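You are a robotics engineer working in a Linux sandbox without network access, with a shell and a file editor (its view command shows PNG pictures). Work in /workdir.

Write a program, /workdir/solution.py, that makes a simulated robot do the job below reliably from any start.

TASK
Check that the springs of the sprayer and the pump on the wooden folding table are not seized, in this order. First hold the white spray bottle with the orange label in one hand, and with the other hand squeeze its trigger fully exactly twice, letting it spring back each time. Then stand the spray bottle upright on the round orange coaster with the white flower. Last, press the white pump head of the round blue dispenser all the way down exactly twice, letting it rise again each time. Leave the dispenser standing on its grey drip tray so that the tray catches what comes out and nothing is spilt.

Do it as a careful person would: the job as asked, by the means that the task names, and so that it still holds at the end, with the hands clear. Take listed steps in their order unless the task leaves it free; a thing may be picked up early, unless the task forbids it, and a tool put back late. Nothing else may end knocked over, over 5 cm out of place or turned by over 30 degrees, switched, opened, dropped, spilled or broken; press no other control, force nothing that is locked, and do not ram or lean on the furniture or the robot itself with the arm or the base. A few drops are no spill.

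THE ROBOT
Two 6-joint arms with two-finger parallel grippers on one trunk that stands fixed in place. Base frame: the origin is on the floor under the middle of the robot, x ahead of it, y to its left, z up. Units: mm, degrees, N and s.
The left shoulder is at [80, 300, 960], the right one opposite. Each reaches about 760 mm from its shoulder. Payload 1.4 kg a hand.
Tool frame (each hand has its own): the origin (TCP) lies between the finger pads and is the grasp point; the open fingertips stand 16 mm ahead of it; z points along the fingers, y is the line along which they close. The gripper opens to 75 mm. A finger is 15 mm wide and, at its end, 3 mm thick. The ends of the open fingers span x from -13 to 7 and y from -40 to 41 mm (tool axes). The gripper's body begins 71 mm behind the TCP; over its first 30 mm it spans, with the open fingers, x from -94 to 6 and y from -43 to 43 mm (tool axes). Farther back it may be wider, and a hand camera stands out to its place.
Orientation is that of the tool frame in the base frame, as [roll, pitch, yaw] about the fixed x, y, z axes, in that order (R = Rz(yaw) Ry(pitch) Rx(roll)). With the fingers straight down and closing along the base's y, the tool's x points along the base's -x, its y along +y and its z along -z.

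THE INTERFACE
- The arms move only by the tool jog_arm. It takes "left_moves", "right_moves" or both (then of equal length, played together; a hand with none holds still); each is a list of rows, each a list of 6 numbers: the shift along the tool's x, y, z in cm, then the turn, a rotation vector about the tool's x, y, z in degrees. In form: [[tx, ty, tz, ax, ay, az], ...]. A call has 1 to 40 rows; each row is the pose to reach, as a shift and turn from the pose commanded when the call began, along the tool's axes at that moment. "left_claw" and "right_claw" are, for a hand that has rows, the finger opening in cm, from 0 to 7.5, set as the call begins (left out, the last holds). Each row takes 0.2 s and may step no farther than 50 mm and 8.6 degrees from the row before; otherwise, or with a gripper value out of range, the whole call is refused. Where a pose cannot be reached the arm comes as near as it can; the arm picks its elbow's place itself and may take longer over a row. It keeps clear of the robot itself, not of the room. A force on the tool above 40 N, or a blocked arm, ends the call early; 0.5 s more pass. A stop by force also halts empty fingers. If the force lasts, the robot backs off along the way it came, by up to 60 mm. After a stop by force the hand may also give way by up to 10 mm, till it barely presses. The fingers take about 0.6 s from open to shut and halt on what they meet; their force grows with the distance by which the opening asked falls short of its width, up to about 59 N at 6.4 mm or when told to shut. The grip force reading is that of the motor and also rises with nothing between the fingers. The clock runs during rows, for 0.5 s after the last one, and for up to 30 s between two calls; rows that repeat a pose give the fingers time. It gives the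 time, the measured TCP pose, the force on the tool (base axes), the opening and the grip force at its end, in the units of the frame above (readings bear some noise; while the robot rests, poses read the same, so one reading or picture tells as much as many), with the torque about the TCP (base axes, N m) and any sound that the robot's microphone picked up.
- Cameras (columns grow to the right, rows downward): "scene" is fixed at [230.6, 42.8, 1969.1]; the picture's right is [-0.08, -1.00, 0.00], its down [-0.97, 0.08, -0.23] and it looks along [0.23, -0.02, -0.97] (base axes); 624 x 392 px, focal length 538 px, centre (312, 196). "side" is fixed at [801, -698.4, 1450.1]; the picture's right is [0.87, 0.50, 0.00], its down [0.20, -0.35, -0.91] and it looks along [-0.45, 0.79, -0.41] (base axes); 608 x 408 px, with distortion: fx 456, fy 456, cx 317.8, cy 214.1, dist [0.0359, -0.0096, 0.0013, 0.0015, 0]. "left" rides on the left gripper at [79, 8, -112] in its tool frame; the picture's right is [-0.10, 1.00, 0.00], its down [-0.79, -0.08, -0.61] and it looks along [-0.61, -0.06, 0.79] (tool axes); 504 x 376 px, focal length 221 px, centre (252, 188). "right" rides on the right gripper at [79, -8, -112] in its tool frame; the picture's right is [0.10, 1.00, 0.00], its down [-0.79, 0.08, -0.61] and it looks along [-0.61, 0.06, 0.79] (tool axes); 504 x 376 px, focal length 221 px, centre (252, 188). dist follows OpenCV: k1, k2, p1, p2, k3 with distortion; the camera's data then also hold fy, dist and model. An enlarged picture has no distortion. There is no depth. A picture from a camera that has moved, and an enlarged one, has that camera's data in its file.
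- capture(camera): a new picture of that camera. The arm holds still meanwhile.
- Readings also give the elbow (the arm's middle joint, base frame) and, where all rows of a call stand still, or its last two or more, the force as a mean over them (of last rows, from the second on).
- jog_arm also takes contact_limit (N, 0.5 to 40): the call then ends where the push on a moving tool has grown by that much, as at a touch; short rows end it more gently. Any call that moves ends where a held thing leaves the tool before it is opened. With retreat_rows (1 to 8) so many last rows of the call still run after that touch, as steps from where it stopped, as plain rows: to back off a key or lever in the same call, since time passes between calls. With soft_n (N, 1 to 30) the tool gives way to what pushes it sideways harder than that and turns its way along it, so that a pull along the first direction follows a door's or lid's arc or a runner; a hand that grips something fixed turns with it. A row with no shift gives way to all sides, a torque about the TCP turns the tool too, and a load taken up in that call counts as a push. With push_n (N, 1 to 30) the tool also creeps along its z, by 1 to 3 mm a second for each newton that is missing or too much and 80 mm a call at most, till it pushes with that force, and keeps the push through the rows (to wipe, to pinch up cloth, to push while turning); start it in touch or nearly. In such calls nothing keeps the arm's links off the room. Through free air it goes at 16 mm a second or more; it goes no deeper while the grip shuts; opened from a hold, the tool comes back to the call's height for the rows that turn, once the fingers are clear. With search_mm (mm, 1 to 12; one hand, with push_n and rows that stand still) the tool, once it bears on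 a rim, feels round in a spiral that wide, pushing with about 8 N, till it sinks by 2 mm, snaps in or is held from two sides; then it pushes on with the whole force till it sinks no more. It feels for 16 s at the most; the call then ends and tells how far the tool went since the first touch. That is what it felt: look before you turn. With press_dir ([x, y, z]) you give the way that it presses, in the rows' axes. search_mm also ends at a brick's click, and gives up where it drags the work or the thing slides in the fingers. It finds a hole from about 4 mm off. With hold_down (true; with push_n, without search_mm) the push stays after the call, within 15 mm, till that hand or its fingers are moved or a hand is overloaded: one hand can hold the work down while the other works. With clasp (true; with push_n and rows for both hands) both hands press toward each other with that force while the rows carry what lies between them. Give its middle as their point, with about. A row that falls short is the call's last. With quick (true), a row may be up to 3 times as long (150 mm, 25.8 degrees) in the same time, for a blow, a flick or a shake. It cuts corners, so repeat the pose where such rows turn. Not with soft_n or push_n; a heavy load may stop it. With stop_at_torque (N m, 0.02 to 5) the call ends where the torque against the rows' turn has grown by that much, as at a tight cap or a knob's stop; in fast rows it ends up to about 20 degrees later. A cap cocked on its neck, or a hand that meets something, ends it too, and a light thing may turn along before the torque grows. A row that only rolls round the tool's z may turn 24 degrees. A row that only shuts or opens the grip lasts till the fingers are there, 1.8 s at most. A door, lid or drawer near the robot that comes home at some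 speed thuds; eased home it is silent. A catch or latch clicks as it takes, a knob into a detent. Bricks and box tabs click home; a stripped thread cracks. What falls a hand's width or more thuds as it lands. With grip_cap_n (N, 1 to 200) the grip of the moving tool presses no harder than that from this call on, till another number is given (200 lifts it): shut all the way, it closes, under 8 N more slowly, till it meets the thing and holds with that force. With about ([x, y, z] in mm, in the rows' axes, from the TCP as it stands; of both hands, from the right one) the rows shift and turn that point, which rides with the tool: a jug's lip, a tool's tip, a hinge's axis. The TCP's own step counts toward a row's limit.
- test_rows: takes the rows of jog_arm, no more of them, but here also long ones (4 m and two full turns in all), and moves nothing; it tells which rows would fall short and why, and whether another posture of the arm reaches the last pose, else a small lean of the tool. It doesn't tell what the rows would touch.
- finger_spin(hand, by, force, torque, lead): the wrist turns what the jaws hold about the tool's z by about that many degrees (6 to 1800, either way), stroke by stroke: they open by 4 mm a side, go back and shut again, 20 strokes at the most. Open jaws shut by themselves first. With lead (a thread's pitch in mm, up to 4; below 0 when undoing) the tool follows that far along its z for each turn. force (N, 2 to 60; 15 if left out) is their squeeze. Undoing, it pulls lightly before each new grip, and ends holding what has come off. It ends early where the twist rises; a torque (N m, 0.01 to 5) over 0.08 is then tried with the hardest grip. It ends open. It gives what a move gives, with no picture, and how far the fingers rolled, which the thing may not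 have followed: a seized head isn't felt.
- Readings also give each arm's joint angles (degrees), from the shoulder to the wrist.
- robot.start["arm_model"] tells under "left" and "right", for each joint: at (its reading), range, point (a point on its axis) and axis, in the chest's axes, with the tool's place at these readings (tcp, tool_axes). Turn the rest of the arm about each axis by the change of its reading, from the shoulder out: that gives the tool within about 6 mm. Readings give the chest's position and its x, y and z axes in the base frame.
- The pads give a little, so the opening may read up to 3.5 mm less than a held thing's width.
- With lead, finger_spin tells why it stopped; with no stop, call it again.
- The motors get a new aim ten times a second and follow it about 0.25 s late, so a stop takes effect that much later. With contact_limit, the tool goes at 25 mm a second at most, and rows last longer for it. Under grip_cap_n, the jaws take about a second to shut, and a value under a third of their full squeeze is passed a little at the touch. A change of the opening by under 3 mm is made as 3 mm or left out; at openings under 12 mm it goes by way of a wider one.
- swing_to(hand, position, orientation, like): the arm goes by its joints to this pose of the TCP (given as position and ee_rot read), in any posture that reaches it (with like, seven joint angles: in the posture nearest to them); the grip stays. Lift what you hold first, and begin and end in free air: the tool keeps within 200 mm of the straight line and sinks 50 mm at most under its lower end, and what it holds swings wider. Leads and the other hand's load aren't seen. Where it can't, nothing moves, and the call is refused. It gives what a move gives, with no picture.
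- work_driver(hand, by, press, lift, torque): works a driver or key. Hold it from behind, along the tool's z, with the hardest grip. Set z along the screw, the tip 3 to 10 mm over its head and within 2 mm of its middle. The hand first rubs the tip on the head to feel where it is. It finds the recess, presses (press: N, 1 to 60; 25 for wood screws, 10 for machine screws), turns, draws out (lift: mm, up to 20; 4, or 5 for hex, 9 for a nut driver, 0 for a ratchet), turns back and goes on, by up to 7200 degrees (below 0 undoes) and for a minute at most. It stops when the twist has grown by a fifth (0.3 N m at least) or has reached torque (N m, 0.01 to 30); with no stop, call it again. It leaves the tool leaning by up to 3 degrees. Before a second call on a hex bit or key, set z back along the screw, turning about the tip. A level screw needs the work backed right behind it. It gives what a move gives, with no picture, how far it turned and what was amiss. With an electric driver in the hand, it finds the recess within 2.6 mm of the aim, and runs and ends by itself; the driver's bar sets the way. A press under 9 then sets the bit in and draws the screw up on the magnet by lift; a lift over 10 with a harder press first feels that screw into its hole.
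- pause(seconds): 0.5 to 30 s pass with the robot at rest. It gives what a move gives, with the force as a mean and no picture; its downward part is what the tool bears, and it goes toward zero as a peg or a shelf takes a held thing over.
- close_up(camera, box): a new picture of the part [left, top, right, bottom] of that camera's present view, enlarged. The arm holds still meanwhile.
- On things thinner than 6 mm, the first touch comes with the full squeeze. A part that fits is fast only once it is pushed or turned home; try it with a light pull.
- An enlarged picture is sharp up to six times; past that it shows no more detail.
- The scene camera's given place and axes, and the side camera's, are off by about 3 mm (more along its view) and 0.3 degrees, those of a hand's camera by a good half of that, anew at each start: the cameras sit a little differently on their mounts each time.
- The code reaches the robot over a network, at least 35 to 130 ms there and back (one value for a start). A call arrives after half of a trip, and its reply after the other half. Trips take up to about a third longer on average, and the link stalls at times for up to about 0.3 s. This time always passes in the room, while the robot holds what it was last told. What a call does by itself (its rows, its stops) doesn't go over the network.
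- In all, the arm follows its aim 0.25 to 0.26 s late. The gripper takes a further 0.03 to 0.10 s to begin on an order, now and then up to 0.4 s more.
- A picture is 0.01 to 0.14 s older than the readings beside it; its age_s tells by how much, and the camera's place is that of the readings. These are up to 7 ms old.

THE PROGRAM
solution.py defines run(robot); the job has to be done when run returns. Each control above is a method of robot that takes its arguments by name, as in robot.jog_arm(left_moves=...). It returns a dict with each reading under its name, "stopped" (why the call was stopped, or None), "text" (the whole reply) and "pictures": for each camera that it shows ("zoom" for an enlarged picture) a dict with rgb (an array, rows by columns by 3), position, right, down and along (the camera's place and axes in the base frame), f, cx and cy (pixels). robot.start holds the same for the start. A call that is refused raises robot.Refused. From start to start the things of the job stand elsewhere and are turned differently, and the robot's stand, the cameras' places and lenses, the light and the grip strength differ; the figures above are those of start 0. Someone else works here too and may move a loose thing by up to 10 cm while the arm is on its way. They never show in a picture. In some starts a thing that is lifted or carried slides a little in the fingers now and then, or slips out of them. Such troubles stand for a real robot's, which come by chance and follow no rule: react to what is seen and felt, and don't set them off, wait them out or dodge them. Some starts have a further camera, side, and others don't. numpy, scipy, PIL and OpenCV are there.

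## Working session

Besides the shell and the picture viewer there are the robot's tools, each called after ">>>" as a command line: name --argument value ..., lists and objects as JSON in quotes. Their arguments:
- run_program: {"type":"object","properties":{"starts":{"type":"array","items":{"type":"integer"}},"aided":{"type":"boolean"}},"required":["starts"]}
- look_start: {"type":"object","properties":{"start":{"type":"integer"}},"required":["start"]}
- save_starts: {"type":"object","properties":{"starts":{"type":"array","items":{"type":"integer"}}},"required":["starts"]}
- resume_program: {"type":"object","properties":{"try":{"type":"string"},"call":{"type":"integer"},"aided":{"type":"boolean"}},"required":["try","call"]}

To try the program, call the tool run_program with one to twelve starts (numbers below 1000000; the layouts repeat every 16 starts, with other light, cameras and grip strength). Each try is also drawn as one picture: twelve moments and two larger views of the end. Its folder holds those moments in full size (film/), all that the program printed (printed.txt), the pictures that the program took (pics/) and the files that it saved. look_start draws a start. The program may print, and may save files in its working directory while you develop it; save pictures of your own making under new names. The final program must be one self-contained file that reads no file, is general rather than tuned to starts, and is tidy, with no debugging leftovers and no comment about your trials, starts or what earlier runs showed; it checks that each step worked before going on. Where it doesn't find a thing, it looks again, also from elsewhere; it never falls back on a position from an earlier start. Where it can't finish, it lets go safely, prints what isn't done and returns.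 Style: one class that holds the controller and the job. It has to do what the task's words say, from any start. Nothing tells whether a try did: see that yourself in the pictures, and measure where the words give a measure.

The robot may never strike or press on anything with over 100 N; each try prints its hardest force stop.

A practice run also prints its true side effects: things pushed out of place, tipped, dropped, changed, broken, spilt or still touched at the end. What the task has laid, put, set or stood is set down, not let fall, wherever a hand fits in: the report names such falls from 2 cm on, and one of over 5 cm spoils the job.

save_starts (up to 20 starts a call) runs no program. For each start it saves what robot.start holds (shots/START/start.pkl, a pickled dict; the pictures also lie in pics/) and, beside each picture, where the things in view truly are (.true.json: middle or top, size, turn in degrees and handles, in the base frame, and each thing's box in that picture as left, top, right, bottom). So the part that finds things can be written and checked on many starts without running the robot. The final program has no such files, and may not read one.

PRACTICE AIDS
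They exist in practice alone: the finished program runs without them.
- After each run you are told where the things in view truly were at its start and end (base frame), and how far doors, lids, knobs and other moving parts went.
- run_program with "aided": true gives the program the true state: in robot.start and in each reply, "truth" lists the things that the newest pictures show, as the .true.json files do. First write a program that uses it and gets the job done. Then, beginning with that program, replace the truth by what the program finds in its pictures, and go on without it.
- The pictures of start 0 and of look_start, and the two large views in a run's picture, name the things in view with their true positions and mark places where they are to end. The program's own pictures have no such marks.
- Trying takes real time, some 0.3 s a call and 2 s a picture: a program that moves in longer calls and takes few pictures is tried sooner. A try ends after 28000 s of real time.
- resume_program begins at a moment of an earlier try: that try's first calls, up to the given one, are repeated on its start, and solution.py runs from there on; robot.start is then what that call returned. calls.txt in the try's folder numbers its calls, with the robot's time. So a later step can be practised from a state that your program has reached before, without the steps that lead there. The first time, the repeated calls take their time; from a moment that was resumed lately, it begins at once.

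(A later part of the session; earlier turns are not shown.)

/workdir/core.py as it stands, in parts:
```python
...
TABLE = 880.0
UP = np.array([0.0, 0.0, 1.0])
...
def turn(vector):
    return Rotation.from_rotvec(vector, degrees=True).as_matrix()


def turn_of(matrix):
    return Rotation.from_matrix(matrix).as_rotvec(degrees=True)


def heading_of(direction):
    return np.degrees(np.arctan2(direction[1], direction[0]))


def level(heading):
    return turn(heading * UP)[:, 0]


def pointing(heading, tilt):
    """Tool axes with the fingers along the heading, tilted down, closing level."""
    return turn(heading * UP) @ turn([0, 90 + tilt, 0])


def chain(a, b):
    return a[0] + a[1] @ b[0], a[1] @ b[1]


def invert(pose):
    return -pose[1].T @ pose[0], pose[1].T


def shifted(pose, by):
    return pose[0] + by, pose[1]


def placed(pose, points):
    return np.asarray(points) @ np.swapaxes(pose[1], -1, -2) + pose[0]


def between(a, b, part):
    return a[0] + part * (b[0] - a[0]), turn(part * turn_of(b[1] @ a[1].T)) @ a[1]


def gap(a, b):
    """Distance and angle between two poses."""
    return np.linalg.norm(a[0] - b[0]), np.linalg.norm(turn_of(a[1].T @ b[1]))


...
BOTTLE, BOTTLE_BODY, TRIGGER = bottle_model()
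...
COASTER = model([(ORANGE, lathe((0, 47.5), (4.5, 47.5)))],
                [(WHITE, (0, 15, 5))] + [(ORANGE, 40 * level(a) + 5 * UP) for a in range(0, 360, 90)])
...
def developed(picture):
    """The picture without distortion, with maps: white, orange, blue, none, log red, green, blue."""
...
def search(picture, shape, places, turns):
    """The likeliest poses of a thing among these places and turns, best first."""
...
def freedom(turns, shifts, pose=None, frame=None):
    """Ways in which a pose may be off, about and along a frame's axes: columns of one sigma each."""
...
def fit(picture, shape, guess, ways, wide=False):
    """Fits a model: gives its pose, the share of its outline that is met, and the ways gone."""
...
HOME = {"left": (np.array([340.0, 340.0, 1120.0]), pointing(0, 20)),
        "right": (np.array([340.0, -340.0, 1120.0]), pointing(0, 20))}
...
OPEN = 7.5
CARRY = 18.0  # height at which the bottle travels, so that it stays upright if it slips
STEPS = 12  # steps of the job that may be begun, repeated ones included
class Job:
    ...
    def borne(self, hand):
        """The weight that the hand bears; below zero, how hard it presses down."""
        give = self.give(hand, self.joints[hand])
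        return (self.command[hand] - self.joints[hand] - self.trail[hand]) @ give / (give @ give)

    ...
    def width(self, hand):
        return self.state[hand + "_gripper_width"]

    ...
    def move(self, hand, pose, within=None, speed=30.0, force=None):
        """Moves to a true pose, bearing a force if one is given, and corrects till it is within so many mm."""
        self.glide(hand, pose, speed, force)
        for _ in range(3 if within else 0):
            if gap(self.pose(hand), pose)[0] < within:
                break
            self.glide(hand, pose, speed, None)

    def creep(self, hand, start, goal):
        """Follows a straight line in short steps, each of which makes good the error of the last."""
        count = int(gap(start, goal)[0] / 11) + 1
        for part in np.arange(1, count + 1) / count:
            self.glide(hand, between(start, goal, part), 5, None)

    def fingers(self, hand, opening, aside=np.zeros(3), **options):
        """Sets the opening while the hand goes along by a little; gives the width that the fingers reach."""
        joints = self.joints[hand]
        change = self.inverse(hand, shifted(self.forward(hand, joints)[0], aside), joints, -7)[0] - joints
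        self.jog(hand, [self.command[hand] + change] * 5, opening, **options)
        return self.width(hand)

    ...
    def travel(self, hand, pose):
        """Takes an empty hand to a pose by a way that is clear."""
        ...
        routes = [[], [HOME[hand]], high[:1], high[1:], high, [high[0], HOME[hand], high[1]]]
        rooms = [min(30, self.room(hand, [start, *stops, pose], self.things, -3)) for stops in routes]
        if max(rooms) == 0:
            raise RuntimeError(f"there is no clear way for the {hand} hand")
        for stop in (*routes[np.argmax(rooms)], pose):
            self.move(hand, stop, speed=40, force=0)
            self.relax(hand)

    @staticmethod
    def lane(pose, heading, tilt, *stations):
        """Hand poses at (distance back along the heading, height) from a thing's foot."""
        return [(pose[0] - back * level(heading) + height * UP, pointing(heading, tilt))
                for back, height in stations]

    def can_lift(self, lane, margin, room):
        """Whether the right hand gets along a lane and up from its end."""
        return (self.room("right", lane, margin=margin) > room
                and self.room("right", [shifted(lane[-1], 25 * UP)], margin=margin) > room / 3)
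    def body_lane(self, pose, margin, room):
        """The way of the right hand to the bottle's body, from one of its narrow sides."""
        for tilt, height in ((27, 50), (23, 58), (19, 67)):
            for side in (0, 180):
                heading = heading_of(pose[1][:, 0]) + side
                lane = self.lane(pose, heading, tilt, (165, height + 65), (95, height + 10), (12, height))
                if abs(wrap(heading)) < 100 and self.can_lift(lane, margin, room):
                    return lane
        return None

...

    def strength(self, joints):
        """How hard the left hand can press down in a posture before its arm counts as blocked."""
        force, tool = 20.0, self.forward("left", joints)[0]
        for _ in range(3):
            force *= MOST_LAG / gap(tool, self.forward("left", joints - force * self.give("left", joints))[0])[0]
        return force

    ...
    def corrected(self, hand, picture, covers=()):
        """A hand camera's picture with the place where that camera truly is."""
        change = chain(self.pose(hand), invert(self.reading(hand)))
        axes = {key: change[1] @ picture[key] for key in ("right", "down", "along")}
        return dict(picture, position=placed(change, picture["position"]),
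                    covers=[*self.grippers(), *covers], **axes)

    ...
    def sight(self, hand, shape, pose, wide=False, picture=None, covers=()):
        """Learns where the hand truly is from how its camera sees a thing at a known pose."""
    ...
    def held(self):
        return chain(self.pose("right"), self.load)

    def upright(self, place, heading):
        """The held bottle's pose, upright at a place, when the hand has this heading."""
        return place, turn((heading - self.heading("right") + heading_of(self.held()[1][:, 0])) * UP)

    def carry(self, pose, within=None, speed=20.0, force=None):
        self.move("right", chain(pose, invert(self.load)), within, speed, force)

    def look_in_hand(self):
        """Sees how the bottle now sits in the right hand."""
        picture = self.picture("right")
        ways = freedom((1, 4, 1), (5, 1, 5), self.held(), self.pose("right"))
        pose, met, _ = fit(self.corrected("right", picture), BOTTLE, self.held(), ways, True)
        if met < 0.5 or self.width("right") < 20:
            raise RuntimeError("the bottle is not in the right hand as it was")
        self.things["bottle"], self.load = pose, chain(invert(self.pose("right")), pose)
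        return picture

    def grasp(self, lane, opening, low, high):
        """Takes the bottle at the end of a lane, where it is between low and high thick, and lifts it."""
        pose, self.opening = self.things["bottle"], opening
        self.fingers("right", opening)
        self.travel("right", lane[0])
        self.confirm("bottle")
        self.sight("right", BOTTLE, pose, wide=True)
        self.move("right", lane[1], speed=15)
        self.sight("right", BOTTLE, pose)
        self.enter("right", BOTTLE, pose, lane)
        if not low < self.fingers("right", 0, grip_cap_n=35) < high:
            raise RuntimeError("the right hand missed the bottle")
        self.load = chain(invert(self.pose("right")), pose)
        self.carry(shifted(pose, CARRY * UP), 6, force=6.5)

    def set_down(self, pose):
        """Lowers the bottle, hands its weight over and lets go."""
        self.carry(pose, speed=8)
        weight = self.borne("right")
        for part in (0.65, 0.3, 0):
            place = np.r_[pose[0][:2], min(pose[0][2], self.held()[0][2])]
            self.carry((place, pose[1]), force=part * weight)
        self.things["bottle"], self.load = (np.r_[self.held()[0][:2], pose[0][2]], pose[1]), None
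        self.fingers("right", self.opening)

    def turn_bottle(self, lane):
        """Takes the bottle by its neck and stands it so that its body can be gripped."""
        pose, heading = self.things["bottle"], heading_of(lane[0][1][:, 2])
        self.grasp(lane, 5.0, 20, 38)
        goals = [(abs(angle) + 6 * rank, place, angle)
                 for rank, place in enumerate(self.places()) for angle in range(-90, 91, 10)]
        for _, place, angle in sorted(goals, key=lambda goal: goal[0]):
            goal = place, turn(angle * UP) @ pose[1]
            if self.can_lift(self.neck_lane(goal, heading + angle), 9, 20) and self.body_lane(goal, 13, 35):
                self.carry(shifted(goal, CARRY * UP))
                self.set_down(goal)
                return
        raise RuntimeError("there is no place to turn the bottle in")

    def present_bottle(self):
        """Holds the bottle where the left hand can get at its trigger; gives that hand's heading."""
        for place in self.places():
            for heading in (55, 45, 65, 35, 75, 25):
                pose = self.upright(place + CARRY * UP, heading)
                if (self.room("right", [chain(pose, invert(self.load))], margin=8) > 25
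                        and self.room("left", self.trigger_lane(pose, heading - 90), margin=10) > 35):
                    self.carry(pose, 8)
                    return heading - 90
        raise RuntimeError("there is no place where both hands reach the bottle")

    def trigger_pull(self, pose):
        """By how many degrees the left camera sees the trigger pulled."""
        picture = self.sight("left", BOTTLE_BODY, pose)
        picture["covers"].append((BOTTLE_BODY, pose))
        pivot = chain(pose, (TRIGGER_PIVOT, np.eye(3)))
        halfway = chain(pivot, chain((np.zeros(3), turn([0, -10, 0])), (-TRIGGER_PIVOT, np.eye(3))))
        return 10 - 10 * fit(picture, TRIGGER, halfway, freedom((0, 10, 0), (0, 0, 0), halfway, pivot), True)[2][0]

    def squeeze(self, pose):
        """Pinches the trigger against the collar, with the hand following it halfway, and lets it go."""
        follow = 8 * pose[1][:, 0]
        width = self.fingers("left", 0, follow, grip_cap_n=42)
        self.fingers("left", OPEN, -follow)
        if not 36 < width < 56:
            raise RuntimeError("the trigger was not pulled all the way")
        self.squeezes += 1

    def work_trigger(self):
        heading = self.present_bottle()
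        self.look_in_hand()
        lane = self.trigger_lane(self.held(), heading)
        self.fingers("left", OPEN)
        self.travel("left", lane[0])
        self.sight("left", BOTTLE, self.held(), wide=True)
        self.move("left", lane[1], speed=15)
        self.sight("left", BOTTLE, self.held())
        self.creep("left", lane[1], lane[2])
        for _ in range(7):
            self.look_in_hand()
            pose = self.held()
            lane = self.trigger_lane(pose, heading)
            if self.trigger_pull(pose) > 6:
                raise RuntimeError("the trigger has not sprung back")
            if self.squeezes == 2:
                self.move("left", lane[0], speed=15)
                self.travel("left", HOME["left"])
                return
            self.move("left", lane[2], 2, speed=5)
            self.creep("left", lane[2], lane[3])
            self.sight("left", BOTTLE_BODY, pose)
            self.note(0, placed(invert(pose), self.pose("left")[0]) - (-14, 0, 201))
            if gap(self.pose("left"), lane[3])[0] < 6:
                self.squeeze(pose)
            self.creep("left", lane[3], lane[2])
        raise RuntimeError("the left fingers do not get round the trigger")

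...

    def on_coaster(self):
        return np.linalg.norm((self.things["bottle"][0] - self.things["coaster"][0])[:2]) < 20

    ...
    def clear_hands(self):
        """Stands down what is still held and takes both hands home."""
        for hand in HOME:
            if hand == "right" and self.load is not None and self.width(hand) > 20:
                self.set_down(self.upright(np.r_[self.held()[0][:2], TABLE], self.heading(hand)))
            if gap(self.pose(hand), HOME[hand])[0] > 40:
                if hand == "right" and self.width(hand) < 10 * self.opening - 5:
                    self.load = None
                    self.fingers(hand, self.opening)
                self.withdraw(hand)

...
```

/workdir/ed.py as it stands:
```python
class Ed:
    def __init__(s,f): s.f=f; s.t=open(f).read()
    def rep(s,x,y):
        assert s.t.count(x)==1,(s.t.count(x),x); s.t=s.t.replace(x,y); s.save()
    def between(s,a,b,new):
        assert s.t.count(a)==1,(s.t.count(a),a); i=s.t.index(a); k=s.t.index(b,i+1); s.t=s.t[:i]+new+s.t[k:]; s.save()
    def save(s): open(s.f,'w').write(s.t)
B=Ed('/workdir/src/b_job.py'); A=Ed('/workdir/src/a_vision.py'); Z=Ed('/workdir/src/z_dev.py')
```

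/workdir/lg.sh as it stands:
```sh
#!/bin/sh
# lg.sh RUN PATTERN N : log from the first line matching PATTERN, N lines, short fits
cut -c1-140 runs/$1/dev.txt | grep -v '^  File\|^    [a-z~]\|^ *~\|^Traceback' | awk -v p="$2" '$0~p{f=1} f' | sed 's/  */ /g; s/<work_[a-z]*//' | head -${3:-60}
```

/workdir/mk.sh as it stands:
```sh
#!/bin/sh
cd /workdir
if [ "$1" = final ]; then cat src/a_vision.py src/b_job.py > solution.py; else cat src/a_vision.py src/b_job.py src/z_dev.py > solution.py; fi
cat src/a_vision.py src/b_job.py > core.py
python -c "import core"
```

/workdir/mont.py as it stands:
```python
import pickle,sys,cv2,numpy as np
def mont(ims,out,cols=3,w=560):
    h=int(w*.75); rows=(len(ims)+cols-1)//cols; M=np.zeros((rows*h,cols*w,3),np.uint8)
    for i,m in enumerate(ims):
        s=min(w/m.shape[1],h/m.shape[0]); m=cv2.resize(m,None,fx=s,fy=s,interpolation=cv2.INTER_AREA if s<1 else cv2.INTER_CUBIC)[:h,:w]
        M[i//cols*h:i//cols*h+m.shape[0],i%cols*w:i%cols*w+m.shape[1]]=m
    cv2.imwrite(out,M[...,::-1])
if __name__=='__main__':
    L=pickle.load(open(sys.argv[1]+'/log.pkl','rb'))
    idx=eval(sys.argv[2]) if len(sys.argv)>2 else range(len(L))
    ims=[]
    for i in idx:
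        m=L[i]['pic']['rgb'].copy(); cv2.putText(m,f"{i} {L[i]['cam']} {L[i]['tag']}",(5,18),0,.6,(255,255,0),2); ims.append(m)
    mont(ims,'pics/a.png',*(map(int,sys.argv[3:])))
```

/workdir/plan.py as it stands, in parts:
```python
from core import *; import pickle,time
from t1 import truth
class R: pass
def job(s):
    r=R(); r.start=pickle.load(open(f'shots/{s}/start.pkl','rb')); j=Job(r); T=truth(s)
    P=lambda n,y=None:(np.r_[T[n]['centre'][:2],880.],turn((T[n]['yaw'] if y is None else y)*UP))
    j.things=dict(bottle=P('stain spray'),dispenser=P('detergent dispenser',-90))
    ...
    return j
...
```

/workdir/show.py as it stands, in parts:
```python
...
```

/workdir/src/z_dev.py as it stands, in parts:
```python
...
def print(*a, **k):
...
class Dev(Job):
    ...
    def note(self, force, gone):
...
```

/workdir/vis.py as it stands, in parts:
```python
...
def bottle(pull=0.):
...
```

```bash
cd /workdir && cat > slip.py <<'EOF'
import glob,re,sys,numpy as np
for d in sorted(glob.glob('runs/'+sys.argv[1]+'*/dev.txt')):
    out=[]
    L=open(d).read().splitlines()
    for i,l in enumerate(L):
        r=re.search(r'fit#(\d+) look_in_hand met (\S+) d (\[.*?\]) (\[.*?\])',l)
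        if r and (np.linalg.norm(eval(r.group(3)))>5.5 or float(r.group(2))<0.6): out.append('#%s %s %s %s'%r.groups())
    if out: print(d[5:-8],' | '.join(out)[:260])
EOF
python slip.py 02; ./lg.sh 023_start18 'fingers<grasp.*w 5[0-9]' 200 | grep  ' R \|!!!\|spray \[' | head -40
```

```text
020_start1 #10 0.47 [-14.5, -5.5, -0.9] [-1.6, 4.9, -0.3] | #18 0.48 [-10.2, -2.1, 0.7] [-0.8, 4.2, 0.0] | #26 0.56 [5.7, 2.2, 0.2] [0.3, -1.4, 0.1]
020_start8 #10 0.55 [2.8, 2.4, -0.3] [0.6, -0.8, 0.1] | #18 0.55 [3.7, 2.0, 0.2] [0.7, -0.9, 0.1]
021_start13 #9 0.87 [-2.0, 2.5, 6.9] [1.2, -1.5, -0.7] | #18 0.72 [0.7, -0.0, -11.3] [-0.1, 2.4, 0.4]
021_start14 #16 0.72 [0.7, -1.7, -8.2] [-0.4, -1.0, -1.1]
021_start15 #18 0.94 [-0.5, -1.0, -8.4] [-0.6, -0.6, 0.7]
021_start3 #9 0.25 [7.6, 11.8, -13.9] [7.0, -3.9, 0.4]
021_start6 #9 0.75 [-4.9, -1.2, -3.1] [0.5, -1.4, -0.4]
021_start9 #9 0.78 [-0.4, -0.9, 7.1] [-0.4, -1.0, 0.3]
023_start18 #22 0.81 [-3.8, -3.5, -1.9] [1.4, -0.9, -0.9]
023_start29 #9 0.86 [-6.0, -0.4, 2.6] [0.5, -0.2, -1.1]
026_start18 #24 0.53 [-10.5, 2.9, -0.3] [1.3, 7.0, 0.0]
026_start23 #10 0.78 [-0.4, -0.8, -6.4] [0.2, -0.4, -0.9] | #40 0.33 [-8.0, -11.2, 1.0] [-4.5, 3.1, -0.6] | #211 0.78 [-1.5, -0.8, -7.4] [-0.6, 3.0, -1.1]
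027_start21 #17 0.90 [-5.8, 1.2, 1.2] [0.7, -0.8, -0.8]
 25 29.6 R fingers<grasp [634.8, -149.1, 929.6] h51 t27.3 b-0.1 F [-5, -1, 0] w 56.7 30.8 
 26 31.0 R grasp [632.6, -149.1, 935.5] h51 t28.1 b6.7 F [4, 1, -10] w 56.7 31.2 
 27 31.8 R grasp [631.7, -149.8, 940.4] h51 t28.1 b7.4 F [0, 0, -11] w 56.7 31.0 
 TRUE stain spray [634.0, -140.0, 1021.0, 50.0, 2]
 28 32.6 R grasp [634.7, -149.9, 947.0] h51 t27.2 b7.2 F [-4, 0, -10] w 56.7 30.9 
 TRUE stain spray [635.0, -140.0, 1028.0, 50.0, 1]
 30 34.1 R present_bottle [610.9, -150.5, 943.1] h45 t30.2 b8.1 F [13, 0, -8] w 56.7 30.3 
 TRUE stain spray [615.0, -139.0, 1017.0, 43.0, 4]
 31 35.1 R present_bottle [617.1, -147.4, 954.9] h44 t28.5 b7.6 F [12, 0, -8] w 56.7 30.0 
 TRUE stain spray [618.0, -137.0, 1029.0, 43.0, 2]
 TRUE stain spray [622.0, -136.0, 1030.0, 42.0, 4]
 TRUE stain spray [625.0, -137.0, 1029.0, 42.0, 6]
 TRUE stain spray [629.0, -147.0, 1029.0, 40.0, 7]
 TRUE stain spray [627.0, -138.0, 1029.0, 41.0, 7]
 TRUE stain spray [624.0, -140.0, 1029.0, 42.0, 4]
!!! Trying again: the trigger was not pulled all the way.
 62 75.6 R set_down<clear_hands [617.7, -150.0, 939.3] h44 t26.0 b6.6 F [4, 0, -3] w 56.7 30.2 
 TRUE stain spray [619.0, -137.0, 1016.0, 43.0, 1]
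 63 76.6 R set_down<clear_hands [617.8, -150.7, 938.6] h44 t26.5 b4.0 F [0, 1, -4] w 56.7 29.9 
 64 77.6 R set_down<clear_hands [617.8, -151.0, 937.5] h44 t26.6 b1.8 F [-2, 1, -1] w 56.7 30.1 
 65 78.6 R set_down<clear_hands [617.7, -151.7, 936.5] h44 t26.8 b-0.0 F [-5, 0, 1] w 56.7 30.1 
 66 80.8 R fingers<set_down [617.3, -150.7, 937.1] h44 t26.7 b-0.1 F [0, 0, 1] w 74.5 0.1 
 67 82.9 R withdraw<clear_hands [547.0, -216.4, 945.0] h44 t26.4 b-0.1 F [4, 0, 0] w 74.5 0.1 
 68 85.1 R travel<withdraw [337.5, -342.7, 1116.1] h-1 t19.8 b-0.3 F [0, 2, -4] w 74.5 0.1 
 72 87.8 R fingers<grasp [337.6, -342.6, 1116.1] h-1 t19.7 b-0.2 F [0, 1, -3] w 74.5 0.0 
 73 89.9 R travel<grasp [500.4, -247.9, 994.9] h43 t26.6 b-0.7 F [-6, 1, -3] w 74.5 0.2 
 76 93.2 R grasp [550.9, -204.5, 937.6] h43 t27.4 b-0.5 F [-7, 0, 0] w 74.5 0.0 
 78 94.9 R creep<enter [557.7, -196.1, 937.6] h43 t27.3 b-0.3 F [-7, 0, -1] w 74.5 0.0 
 79 96.1 R creep<enter [567.2, -188.3, 937.1] h43 t27.2 b-0.2 F [-5, 0, 1] w 74.5 0.1 
 80 97.3 R creep<enter [575.2, -180.3, 937.6] h43 t26.9 b-0.2 F [-6, -1, -1] w 74.5 0.1 
 81 98.3 R creep<enter [580.0, -174.8, 934.1] h43 t27.1 b-0.2 F [-5, -1, 0] w 74.5 0.1 
 82 99.5 R creep<enter [591.1, -167.3, 934.9] h43 t27.0 b0.1 F [-9, -1, -1] w 74.5 0.0 
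 83 100.5 R creep<enter [597.3, -159.6, 934.1] h43 t26.8 b0.1 F [-2, -2, 0] w 74.5 0.0 
 84 101.7 R creep<enter [604.2, -152.4, 931.3] h43 t26.9 b-0.1 F [-6, -2, -1] w 74.5 0.0 
 85 102.9 R creep<enter [611.4, -146.2, 929.8] h43 t26.7 b-0.6 F [-5, -2, -1] w 74.5 0.1 
 86 105.1 R fingers<grasp [613.8, -147.8, 930.6] h43 t27.1 b0.2 F [-2, 0, 1] w 56.7 30.6 
 TRUE stain spray [616.0, -138.0, 1015.0, 42.0, 0]
 87 106.5 R grasp [611.0, -146.8, 936.0] h43 t28.4 b7.1 F [-1, -1, -12] w 56.7 30.8 
 88 107.3 R grasp [611.3, -149.0, 944.4] h43 t27.7 b7.6 F [-1, 0, -10] w 56.7 30.6 
 TRUE stain spray [614.0, -137.0, 1024.0, 42.0, 1]
```

```bash
cd /workdir && cat > e1.py <<'EOF'
from ed import *
B.rep('''CARRY = 18.0 ''','''CARRY = 24.0 ''')
B.rep('''for tilt, height in ((27, 50), (23, 58), (19, 67)):''','''for tilt, height in ((31, 43), (27, 50), (23, 58), (19, 67)):''')
B.between('''    @staticmethod
    def trigger_lane''','''    def strength(''','''    def knuckle(self):
        """How high the right hand's palm stands at the held bottle."""
        return placed(invert(self.load), (-94, 0, -101))[2]

    def trigger_lane(self, pose, heading):
        """The way of the left hand to where it can pinch the trigger against the collar.

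        It passes over the right hand, at a slant that keeps the rear finger off the head's tail."""
        side = np.sign(pose[1][:, 1] @ level(heading))
        slant = pose[0], pose[1] @ turn(-17 * side * UP)
        height = np.clip(self.knuckle() + 14, 198, 204)
        return [chain(slant, (np.array([-14.5, -side * back, height + rise]), pointing(90 * side, 6)))
                for back, rise in ((135, 15), (85, 0), (48, 0), (9, 0))]

''')
B.between('''    def look_in_hand(''','''    def grasp(''','''    def look_in_hand(self):
        """Sees how the bottle now sits in the right hand, where it may have slid down."""
        picture, fits = self.picture("right"), []
        for slide in (0, 20, 40, 60):
            guess = shifted(self.held(), -slide * UP)
            ways = freedom((1, 4, 1), (5, 1, 5), guess, self.pose("right"))
            fits.append(fit(self.corrected("right", picture), BOTTLE, guess, ways, True))
            if fits[-1][1] > 0.72:
                break
        pose, met, _ = max(fits, key=lambda found: found[1])
        if met < 0.5 or self.width("right") < 20:
            raise RuntimeError("the bottle is not in the right hand as it was")
        self.things["bottle"], self.load = pose, chain(invert(self.pose("right")), pose)
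        return picture

    def lift(self):
        """Brings the bottle upright to the height at which it travels."""
        pose = self.upright(np.r_[self.held()[0][:2], TABLE + CARRY], self.heading("right"))
        self.carry(pose, 6, force=max(7, self.borne("right")))

    def bring(self, goal):
        """Carries the bottle in short stretches; if it has slid down, which eases the arm, lifts it again."""
        start = self.held()
        count = int(gap(start, goal)[0] / 45) + 1
        for part in np.arange(1, count + 1) / count:
            place, rotation = between(start, goal, part)
            self.carry((np.r_[place[:2], goal[0][2]], rotation))
            if self.held()[0][2] > goal[0][2] + 11:
                self.look_in_hand()
                self.lift()

''')
B.rep('''        self.carry(shifted(pose, CARRY * UP), 6, force=6.5)
''','''        self.lift()
''')
B.rep('''            place = np.r_[pose[0][:2], min(pose[0][2], self.held()[0][2])]
            self.carry((place, pose[1]), force=part * weight)
''','''            self.carry((np.r_[pose[0][:2], self.held()[0][2]], pose[1]), force=part * weight)
''')
B.rep('''                self.carry(shifted(goal, CARRY * UP))
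''','''                self.bring(shifted(goal, CARRY * UP))
''')
B.rep('''                    self.carry(pose, 8)
                    return heading - 90
''','''                    self.bring(pose)
                    self.look_in_hand()
                    if gap(self.held(), pose)[0] > 7:
                        self.carry(pose, 7)
                    return heading - 90
''')
B.rep('follow = 8 * pose[1][:, 0]','follow = 5 * pose[1][:, 0]')
B.between('''    def work_trigger(''','''    def on_coaster(''','''    def round_trigger(self, heading):
        """Whether the left camera sees the trigger and the collar between the fingers."""
        try:
            self.sight("left", BOTTLE_BODY, self.held())
        except RuntimeError:
            return False
        off = placed(invert(self.trigger_lane(self.held(), heading)[-1]), self.pose("left")[0])
        self.note(0, off)
        return (abs(off) < (8, 6, 7)).all()

    def work_trigger(self):
        heading = self.present_bottle()
        self.look_in_hand()
        if self.knuckle() > 192:
            raise RuntimeError("the right hand holds the bottle too high up")
        lane = self.trigger_lane(self.held(), heading)
        self.fingers("left", OPEN)
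        self.travel("left", lane[0])
        self.sight("left", BOTTLE, self.held(), wide=True)
        self.move("left", lane[1], speed=15)
        self.sight("left", BOTTLE, self.held())
        self.creep("left", lane[1], lane[2])
        for _ in range(6):
            self.look_in_hand()
            pose = self.held()
            lane = self.trigger_lane(pose, heading)
            if self.trigger_pull(pose) > 6:
                raise RuntimeError("the trigger has not sprung back")
            if self.squeezes == 2:
                self.move("left", lane[0], speed=15)
                self.travel("left", HOME["left"])
                return
            if self.knuckle() > 194:
                break
            self.move("left", lane[2], 2, speed=5)
            self.creep("left", lane[2], lane[3])
            if self.round_trigger(heading):
                self.squeeze(pose)
            self.creep("left", lane[3], lane[2])
        raise RuntimeError("the left fingers do not get round the trigger")

    def stand_bottle(self):
        self.lift()
        coaster, start = self.things["coaster"], self.held()
        goal = self.upright(coaster[0] + 5 * UP, heading_of(coaster[0] - self.arms["right"]["points"][0]))
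        self.bring(shifted(goal, CARRY * UP))
        picture = self.look_in_hand()
        try:
            self.sight("right", COASTER, coaster, True, picture, [(BOTTLE, self.held())])
        except RuntimeError:
            self.bring(start)
            raise
        self.carry(shifted(goal, 12 * UP), 5)
        self.set_down(goal)

''')
EOF
python e1.py && ./mk.sh && cat t8.py | head -40; python - <<'EOF'
import pickle,numpy as np
from core import *
L=pickle.load(open('runs/026_start18/log.pkl','rb')); e=L[24]; f=e['fits'][0]
pic=dict(developed(dict(e['pic'])),**f['cam'])
for slide in (0,20,40,60):
    g=shifted(f['guess'],-slide*UP); p,m,x=fit(pic,BOTTLE,g,freedom((1,4,1),(5,1,5),g,e['poses']['right']),True); print(slide,m,(p[0]-f['guess'][0]).round(1),p[0].round(),turn_of(p[1]@g[1].T).round(1))
EOF
```

```text
from plan import *
import sys
def plan(j):
    pose=j.things['bottle']; txt=''; res=[]
    def grasp(lane,*a):
        j.joints['right']=j.inverse('right',lane[2],EASY_JOINTS)[0]; j.load=chain(invert(j.pose('right')),j.things['bottle'])
    j.grasp=grasp; j.carry=lambda p,*a:res.append(p); j.set_down=lambda g:j.things.update(bottle=g)
    l=j.body_lane(pose,7,20); heading = min((wrap(heading_of(pose[1][:, 1]) + side) for side in (0, 180)), key=lambda a: abs(a - 20)); neck=j.neck_lane(pose,heading)
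    if l is None and j.can_lift(neck,2,10):
        j.turn_bottle(neck); g=j.things['bottle']; txt+='turn %.0f %s'%(wrap(heading_of(g[1][:,0])-heading_of(pose[1][:,0])),(g[0]-pose[0])[:2].round()); pose=g; l=j.body_lane(g,7,20)
    l=l or j.body_lane(pose,.5,3)
    if l is None: raise RuntimeError('unreachable')
    grasp(l); txt+=' body %.0f'%j.heading('right')
    h=j.present_bottle(); txt+=' present %d %s'%(h+90,(res[-1][0]-pose[0])[:2].round())
    c=j.things['coaster']; g=j.upright(c[0]+20*UP,heading_of(c[0]-j.arms['right']['points'][0]))
    r=j.room('right',[chain(p,invert(j.load)) for p in (res[-1],g)],margin=2); txt+=' carry room %.0f'%r
    if r<10: raise RuntimeError('carry')
    j.things['bottle']=g; return txt
if __name__=='__main__':
  for s in range(16):
    j=job(s); t=time.time(); txt=plan(j); l=j.pump_lane(j.things['dispenser'])
    print(s,txt,'pump h%.0f F%.1f'%(heading_of(l[2][1][:,2]),j.strength(j.inverse('left',shifted(l[2],-36*UP),EASY_JOINTS)[0])),round(time.time()-t,1))
0 0.532258064516129 [-10.5   2.9  -0.3] [ 630. -388.  927.] [1.3 7.  0. ]
20 0.5568181818181818 [-12.8   3.9 -27.5] [ 628. -387.  900.] [1.8 8.1 0.9]
40 0.6071428571428571 [-12.5   4.1 -43.5] [ 628. -387.  884.] [1.3 6.4 1.6]
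60 0.6626506024096386 [-13.1   4.5 -55.9] [ 627. -386.  872.] [1.8 6.8 1.3]
```

```bash
cd /workdir && python show.py 026_start18 '[22,24]' 2 900
```

```text
(no output)
```

View /workdir/pics/a.png

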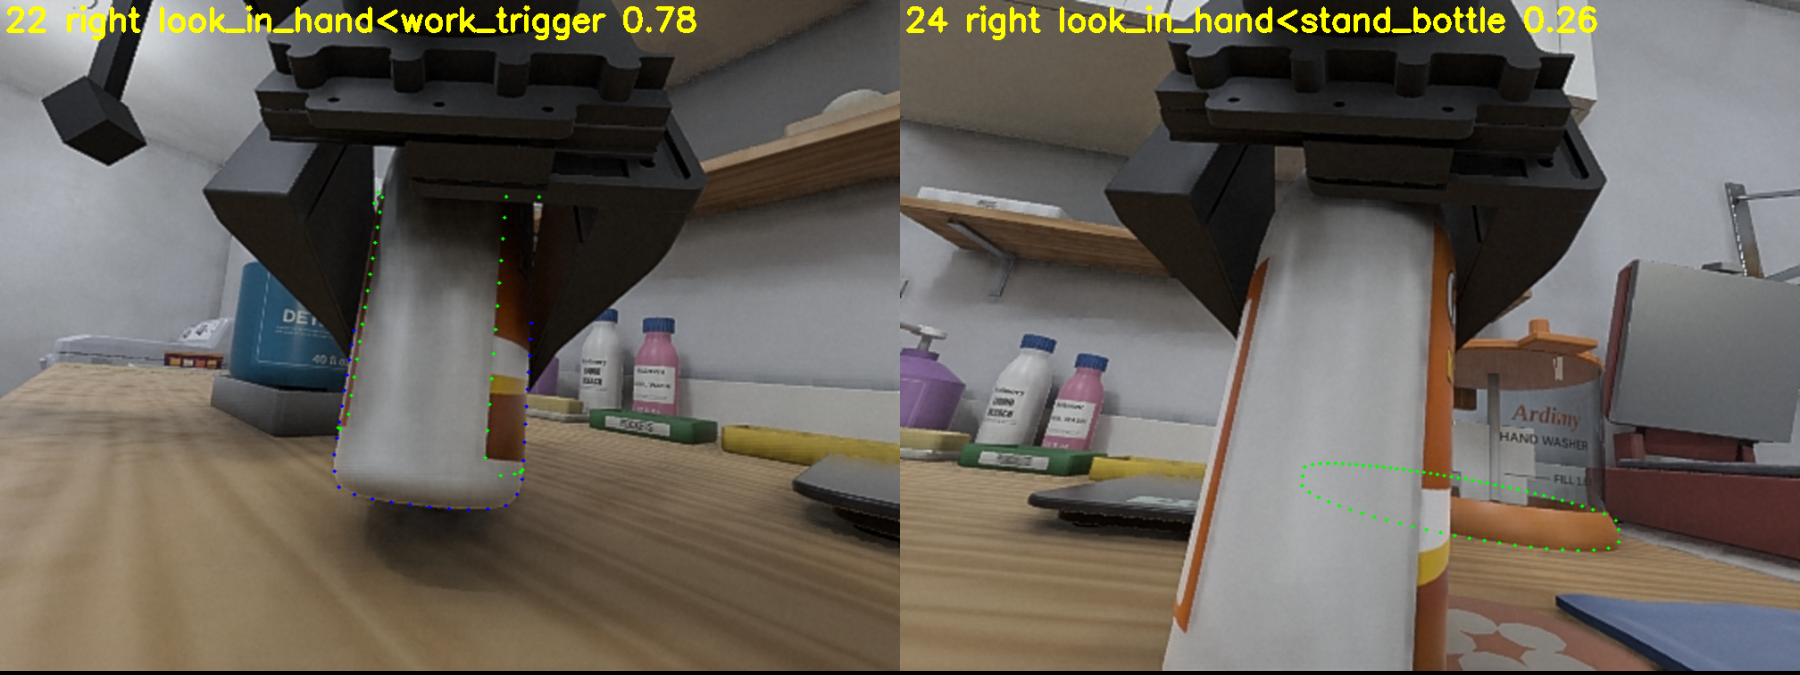

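```bash
cd /workdir && cat > e2.py <<'EOF'
from ed import *
B.rep('''        self.things["bottle"], self.load = pose, chain(invert(self.pose("right")), pose)
        return picture
''','''        self.things["bottle"], self.load = pose, chain(invert(self.pose("right")), pose)
        if invert(self.load)[0][2] > 78:
            raise RuntimeError("the bottle has slid far down in the fingers")
        return picture
''')
B.rep('''                self.bring(shifted(goal, CARRY * UP))
                self.set_down(goal)
''','''                self.carry(shifted(goal, CARRY * UP))
                self.set_down(goal)
''')
B.rep('''    def turn_bottle(''','''    def park(self):
        """Stands the bottle down where it is, but never half on the coaster."""
        place, coaster = np.r_[self.held()[0][:2], TABLE], self.things["coaster"][0]
        if np.linalg.norm(place - coaster) < 90:
            self.lift()
            place = coaster + 5 * UP
            self.carry(self.upright(place + CARRY * UP, self.heading("right")))
        self.set_down(self.upright(place, self.heading("right")))

    def turn_bottle(''')
B.rep('''                self.set_down(self.upright(np.r_[self.held()[0][:2], TABLE], self.heading(hand)))
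''','''                self.park()
''')
EOF
python e2.py && ./mk.sh && python - <<'EOF'
import re
s=open('t8.py').read()
s=s.replace("j.carry=lambda p,*a:res.append(p);","j.carry=j.bring=lambda p,*a:res.append(p); j.look_in_hand=lambda:0;").replace("txt+=' body %.0f'%j.heading('right')","txt+=' body %.0f knuckle %.0f'%(j.heading('right'),j.knuckle())")
open('t8.py','w').write(s)
EOF
python t8.py
```

```text
0  body 73 knuckle 176 present 55 [0. 0.] carry room 118 pump h-45 F26.1 0.9
1 turn -30 [0. 0.] body 64 knuckle 176 present 45 [0. 0.] carry room 112 pump h-60 F26.3 1.7
2  body 51 knuckle 176 present 35 [-20.   0.] carry room 114 pump h-55 F20.9 1.1
3  body 45 knuckle 176 present 65 [  0. -20.] carry room 96 pump h-60 F25.2 1.3
4  body 39 knuckle 176 present 55 [0. 0.] carry room 131 pump h-50 F26.3 1.1
5  body 6 knuckle 184 present 55 [  0. -20.] carry room 69 pump h-50 F27.1 0.9
6  body 7 knuckle 180 present 55 [-60. -20.] carry room 69 pump h-55 F26.2 1.0
7  body 3 knuckle 176 present 55 [0. 0.] carry room 136 pump h-45 F26.1 0.9
8 turn 20 [-20. -40.] body -25 knuckle 180 present 55 [0. 0.] carry room 154 pump h-40 F18.7 3.0
9  body -23 knuckle 176 present 55 [0. 0.] carry room 120 pump h-45 F26.3 0.9
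10 turn -20 [-40.   0.] body 83 knuckle 176 present 55 [0. 0.] carry room 74 pump h-50 F26.2 1.8
11  body -10 knuckle 176 present 55 [0. 0.] carry room 142 pump h-50 F26.1 0.9
12 turn -10 [0. 0.] body 66 knuckle 176 present 45 [0. 0.] carry room 157 pump h-60 F26.9 1.0
13  body 23 knuckle 176 present 55 [0. 0.] carry room 69 pump h-50 F21.4 0.9
14 turn 20 [  0. -20.] body -27 knuckle 176 present 55 [0. 0.] carry room 113 pump h-55 F26.4 1.3
15  body 47 knuckle 176 present 75 [-20. -20.] carry room 126 pump h-60 F26.8 1.0
```

>>> run_program --starts '[23,24,18,29]' --aided true

```text
start 23: the program ran to its end; ended at 249 s after 319 calls; force stops 0; side effects: spray tipped; picture: runs/028_start23/film.png
truly, at the start (base frame, mm): stain spray middle [508.0, -79.0, 1015.0], turned 3.0 degrees; stain spray trigger middle [471.0, -81.0, 1105.0], turned to -0.0 degrees (shut 0.0, open 20.0); orange felt coaster with transfer middle [444.0, -324.0, 882.0], turned -112.0 degrees; detergent pump middle [537.0, 177.0, 1076.0], slid to -0.0 (shut 0.0, open 18.0); odds and ends tray middle [537.0, 175.0, 895.0], turned 90.0 degrees; detergent dispenser middle [537.0, 200.0, 980.0], turned 0.0 degrees; kitchen scale tare button middle [631.0, -285.0, 899.0], slid to -0.0 (shut 0.0, open 2.0); stain kit drawer middle [597.0, 360.0, 750.0], slid to 0.0 (shut 0.0, open 336.0); stain brush middle [637.0, 340.0, 897.0], turned -80.0 degrees; blue washcloth middle [493.0, -602.0, 883.0], its own corners [[386.0, -505.0, 883.0], [394.0, -703.0, 883.0], [593.0, -695.0, 884.0], [585.0, -498.0, 884.0]], 100% lying open; sponge middle [637.0, 470.0, 896.0]; spare pacs drawer middle [597.0, -520.0, 750.0], slid to 0.0 (shut 0.0, open 336.0); sock drawer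 middle [597.0, -80.0, 750.0], slid to -0.0 (shut 0.0, open 336.0); kitchen scale middle [717.0, -230.0, 889.0], turned -90.0 degrees
truly, at the end (base frame, mm): stain spray middle [588.0, 6.0, 932.0], turned -47.0 degrees; stain spray trigger middle [638.0, 81.0, 967.0], turned to -0.0 degrees (shut 0.0, open 20.0); orange felt coaster with transfer middle [444.0, -324.0, 882.0], turned -112.0 degrees; detergent pump middle [537.0, 177.0, 1076.0], slid to -0.0 (shut 0.0, open 18.0); detergent dispenser middle [537.0, 200.0, 980.0], turned 0.0 degrees; odds and ends tray middle [537.0, 175.0, 895.0], turned 90.0 degrees; kitchen scale tare button middle [631.0, -285.0, 899.0], slid to -0.0 (shut 0.0, open 2.0); blue washcloth middle [493.0, -602.0, 883.0], its own corners [[386.0, -505.0, 883.0], [394.0, -703.0, 883.0], [593.0, -695.0, 884.0], [585.0, -498.0, 884.0]], 100% lying open; stain brush middle [637.0, 340.0, 897.0], turned -80.0 degrees; sponge middle [637.0, 470.0, 896.0]; kitchen scale middle [717.0, -230.0, 889.0], turned -90.0 degrees
truly, parts that move: stain spray trigger turns from 0 (shut) to 20 (open) degrees: -0 at the start, -0 to -0 on the way, -0 at the end; detergent pump slides from 0 (shut) to 18 (open) mm: -0 at the start, -0 to -0 on the way, -0 at the end; kitchen scale tare button slides from 0 (shut) to 2 (open) mm: -0 at the start, -0 to -0 on the way, -0 at the end; stain kit drawer slides from 0 (shut) to 336 (open) mm: 0 at the start, 0 to 0 on the way, 0 at the end; spare pacs drawer slides from 0 (shut) to 336 (open) mm: 0 at the start, 0 to 0 on the way, 0 at the end; sock drawer slides from 0 (shut) to 336 (open) mm: -0 at the start, -0 to -0 on the way, -0 at the end; clothes peg leg turns from 0 (shut) to 22 (open) degrees: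 -0 at the start, -0 to -0 on the way, -0 at the end; clothes peg leg turns from 0 (shut) to 22 (open) degrees: -0 at the start, -0 to -0 on the way, -0 at the end
Trying again: the bottle is not in the right hand as it was.
Trying again: the bottle is not to be seen.
Trying again: the bottle is not to be seen.
Trying again: the bottle is not to be seen.
Trying again: the bottle is not to be seen.
Trying again: the bottle is not to be seen.
Trying again: the bottle is not to be seen.
Trying again: the bottle is not to be seen.
Trying again: the bottle is not to be seen.
Trying again: the bottle is not to be seen.
Trying again: the bottle is not to be seen.
Trying again: the bottle is not to be seen.
Not done: squeezing the trigger twice, standing the bottle on the coaster, pressing the pump twice

start 24: the program ran to its end; ended at 238 s after 215 calls; force stops 0; side effects: none; picture: runs/028_start24/film.png
truly, at the start (base frame, mm): stain spray middle [638.0, 5.0, 1015.0], turned 135.0 degrees; stain spray trigger middle [663.0, -21.0, 1105.0], turned to -0.0 degrees (shut 0.0, open 20.0); orange felt coaster with transfer middle [585.0, -251.0, 882.0], turned -31.0 degrees; detergent pump middle [720.0, 217.0, 1076.0], slid to -0.0 (shut 0.0, open 18.0); blue washcloth middle [643.0, -502.0, 883.0], its own corners [[536.0, -405.0, 883.0], [544.0, -603.0, 883.0], [743.0, -595.0, 884.0], [735.0, -398.0, 884.0]], 100% lying open; odds and ends tray middle [720.0, 215.0, 895.0], turned 90.0 degrees; detergent dispenser middle [720.0, 240.0, 980.0], turned 0.0 degrees; spare pacs drawer middle [747.0, -420.0, 750.0], slid to 0.0 (shut 0.0, open 336.0); stain kit drawer middle [747.0, 460.0, 750.0], slid to 0.0 (shut 0.0, open 336.0);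 kitchen scale tare button middle [814.0, -245.0, 899.0], slid to -0.0 (shut 0.0, open 2.0); stain brush middle [820.0, 380.0, 897.0], turned -80.0 degrees
truly, at the end (base frame, mm): stain spray middle [586.0, -250.0, 1020.0], turned 6.0 degrees; stain spray trigger middle [549.0, -254.0, 1110.0], turned to -0.0 degrees (shut 0.0, open 20.0); orange felt coaster with transfer middle [585.0, -251.0, 882.0], turned -31.0 degrees; detergent pump middle [721.0, 232.0, 1076.0], slid to -0.0 (shut 0.0, open 18.0); detergent dispenser middle [721.0, 254.0, 980.0], turned 0.0 degrees; blue washcloth middle [643.0, -502.0, 883.0], its own corners [[536.0, -405.0, 883.0], [544.0, -603.0, 883.0], [743.0, -595.0, 884.0], [735.0, -398.0, 884.0]], 100% lying open
truly, parts that move: stain spray trigger turns from 0 (shut) to 20 (open) degrees: -0 at the start, -0 to 20 on the way, -0 at the end; detergent pump slides from 0 (shut) to 18 (open) mm: -0 at the start, -0 to 18 on the way, -0 at the end; spare pacs drawer slides from 0 (shut) to 336 (open) mm: 0 at the start, 0 to 0 on the way, 0 at the end; stain kit drawer slides from 0 (shut) to 336 (open) mm: 0 at the start, 0 to 0 on the way, 0 at the end; kitchen scale tare button slides from 0 (shut) to 2 (open) mm: -0 at the start, -0 to -0 on the way, -0 at the end; sock drawer slides from 0 (shut) to 336 (open) mm: -0 at the start, -0 to -0 on the way, -0 at the end
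The job is done.

start 18: the program ran to its end; ended at 276 s after 239 calls; force stops 0; side effects: none; picture: runs/028_start18/film.png
truly, at the start (base frame, mm): stain spray middle [637.0, -140.0, 1015.0], turned 51.0 degrees; stain spray trigger middle [614.0, -168.0, 1105.0], turned to -0.0 degrees (shut 0.0, open 20.0); orange felt coaster with transfer middle [627.0, -390.0, 882.0], turned 11.0 degrees; detergent pump middle [670.0, 101.0, 1076.0], slid to -0.0 (shut 0.0, open 18.0); stain kit drawer middle [697.0, 360.0, 750.0], slid to 0.0 (shut 0.0, open 336.0); detergent dispenser middle [670.0, 124.0, 980.0], turned 0.0 degrees; odds and ends tray middle [670.0, 99.0, 895.0], turned 90.0 degrees; blue washcloth middle [593.0, -602.0, 883.0], its own corners [[486.0, -505.0, 883.0], [494.0, -703.0, 883.0], [693.0, -695.0, 884.0], [685.0, -498.0, 884.0]], 100% lying open; kitchen scale tare button middle [764.0, -361.0, 899.0], slid to -0.0 (shut 0.0, open 2.0); stain brush middle [770.0, 264.0, 897.0], turned -80.0 degrees; sponge middle [770.0, 394.0, 896.0]; spare pacs drawer middle [697.0, -520.0, 750.0], slid to 0.0 (shut 0.0, open 336.0); sock drawer middle [697.0, -80.0, 750.0], slid to -0.0 (shut 0.0, open 336.0)
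truly, at the end (base frame, mm): stain spray middle [631.0, -391.0, 1020.0], turned -12.0 degrees; stain spray trigger middle [595.0, -383.0, 1110.0], turned to -0.0 degrees (shut 0.0, open 20.0); orange felt coaster with transfer middle [627.0, -390.0, 882.0], turned 11.0 degrees; detergent pump middle [670.0, 110.0, 1076.0], slid to -0.0 (shut 0.0, open 18.0); detergent dispenser middle [670.0, 132.0, 980.0], turned 0.0 degrees; blue washcloth middle [593.0, -602.0, 883.0], its own corners [[486.0, -505.0, 883.0], [494.0, -703.0, 883.0], [693.0, -695.0, 884.0], [685.0, -498.0, 884.0]], 100% lying open
truly, parts that move: stain spray trigger turns from 0 (shut) to 20 (open) degrees: -0 at the start, -0 to 20 on the way, -0 at the end; detergent pump slides from 0 (shut) to 18 (open) mm: -0 at the start, -0 to 18 on the way, -0 at the end; stain kit drawer slides from 0 (shut) to 336 (open) mm: 0 at the start, 0 to 0 on the way, 0 at the end; kitchen scale tare button slides from 0 (shut) to 2 (open) mm: -0 at the start, -0 to -0 on the way, -0 at the end; spare pacs drawer slides from 0 (shut) to 336 (open) mm: 0 at the start, 0 to 0 on the way, 0 at the end; sock drawer slides from 0 (shut) to 336 (open) mm: -0 at the start, -0 to -0 on the way, -0 at the end; clothes peg leg turns from 0 (shut) to 22 (open) degrees: -0 at the start, -0 to -0 on the way, -0 at the end; clothes peg leg turns from 0 (shut) to 22 (open) degrees: -0 at the start, -0 to -0 on the way, -0 at the end
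Trying again: the right arm was stopped: stopped in row 1 (right hand): the arm was blocked; the commanded pose is now the measured one.
Trying again: the bottle has slid far down in the fingers.
The job is done.

start 29: the program ran to its end; ended at 205 s after 190 calls; force stops 0; side effects: none; picture: runs/028_start29/film.png
truly, at the start (base frame, mm): stain spray middle [654.0, -33.0, 1015.0], turned 23.0 degrees; stain spray trigger middle [620.0, -47.0, 1105.0], turned to -0.0 degrees (shut 0.0, open 20.0); orange felt coaster with transfer middle [520.0, -262.0, 882.0], turned -52.0 degrees; detergent pump middle [670.0, 149.0, 1076.0], slid to -0.0 (shut 0.0, open 18.0); detergent dispenser middle [670.0, 172.0, 980.0], turned 0.0 degrees; odds and ends tray middle [670.0, 147.0, 895.0], turned 90.0 degrees; stain kit drawer middle [697.0, 360.0, 750.0], slid to 0.0 (shut 0.0, open 336.0); blue washcloth middle [593.0, -602.0, 883.0], its own corners [[486.0, -505.0, 883.0], [494.0, -703.0, 883.0], [693.0, -695.0, 884.0], [685.0, -498.0, 884.0]], 100% lying open; kitchen scale tare button middle [764.0, -313.0, 899.0], slid to -0.0 (shut 0.0, open 2.0); stain brush middle [770.0, 312.0, 897.0], turned -80.0 degrees; spare pacs drawer middle [697.0, -520.0, 750.0], slid to 0.0 (shut 0.0, open 336.0); sponge middle [770.0, 442.0, 896.0]; sock drawer middle [697.0, -80.0, 750.0], slid to -0.0 (shut 0.0, open 336.0)
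truly, at the end (base frame, mm): stain spray middle [521.0, -263.0, 1020.0], turned 6.0 degrees; stain spray trigger middle [484.0, -267.0, 1110.0], turned to -0.0 degrees (shut 0.0, open 20.0); orange felt coaster with transfer middle [520.0, -262.0, 882.0], turned -52.0 degrees; detergent pump middle [670.0, 158.0, 1076.0], slid to -0.0 (shut 0.0, open 18.0); detergent dispenser middle [670.0, 180.0, 980.0], turned 0.0 degrees; blue washcloth middle [593.0, -602.0, 883.0], its own corners [[486.0, -505.0, 883.0], [494.0, -703.0, 883.0], [693.0, -695.0, 884.0], [685.0, -498.0, 884.0]], 100% lying open; odds and ends tray middle [670.0, 149.0, 895.0], turned 90.0 degrees
truly, parts that move: stain spray trigger turns from 0 (shut) to 20 (open) degrees: -0 at the start, -0 to 20 on the way, -0 at the end; detergent pump slides from 0 (shut) to 18 (open) mm: -0 at the start, -0 to 18 on the way, -0 at the end; stain kit drawer slides from 0 (shut) to 336 (open) mm: 0 at the start, 0 to 0 on the way, 0 at the end; kitchen scale tare button slides from 0 (shut) to 2 (open) mm: -0 at the start, -0 to -0 on the way, -0 at the end; spare pacs drawer slides from 0 (shut) to 336 (open) mm: 0 at the start, 0 to 0 on the way, 0 at the end; sock drawer slides from 0 (shut) to 336 (open) mm: -0 at the start, -0 to -0 on the way, -0 at the end; clothes peg leg turns from 0 (shut) to 22 (open) degrees: -0 at the start, -0 to -0 on the way, -0 at the end; clothes peg leg turns from 0 (shut) to 22 (open) degrees: -0 at the start, -0 to -0 on the way, -0 at the end
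The job is done.
```

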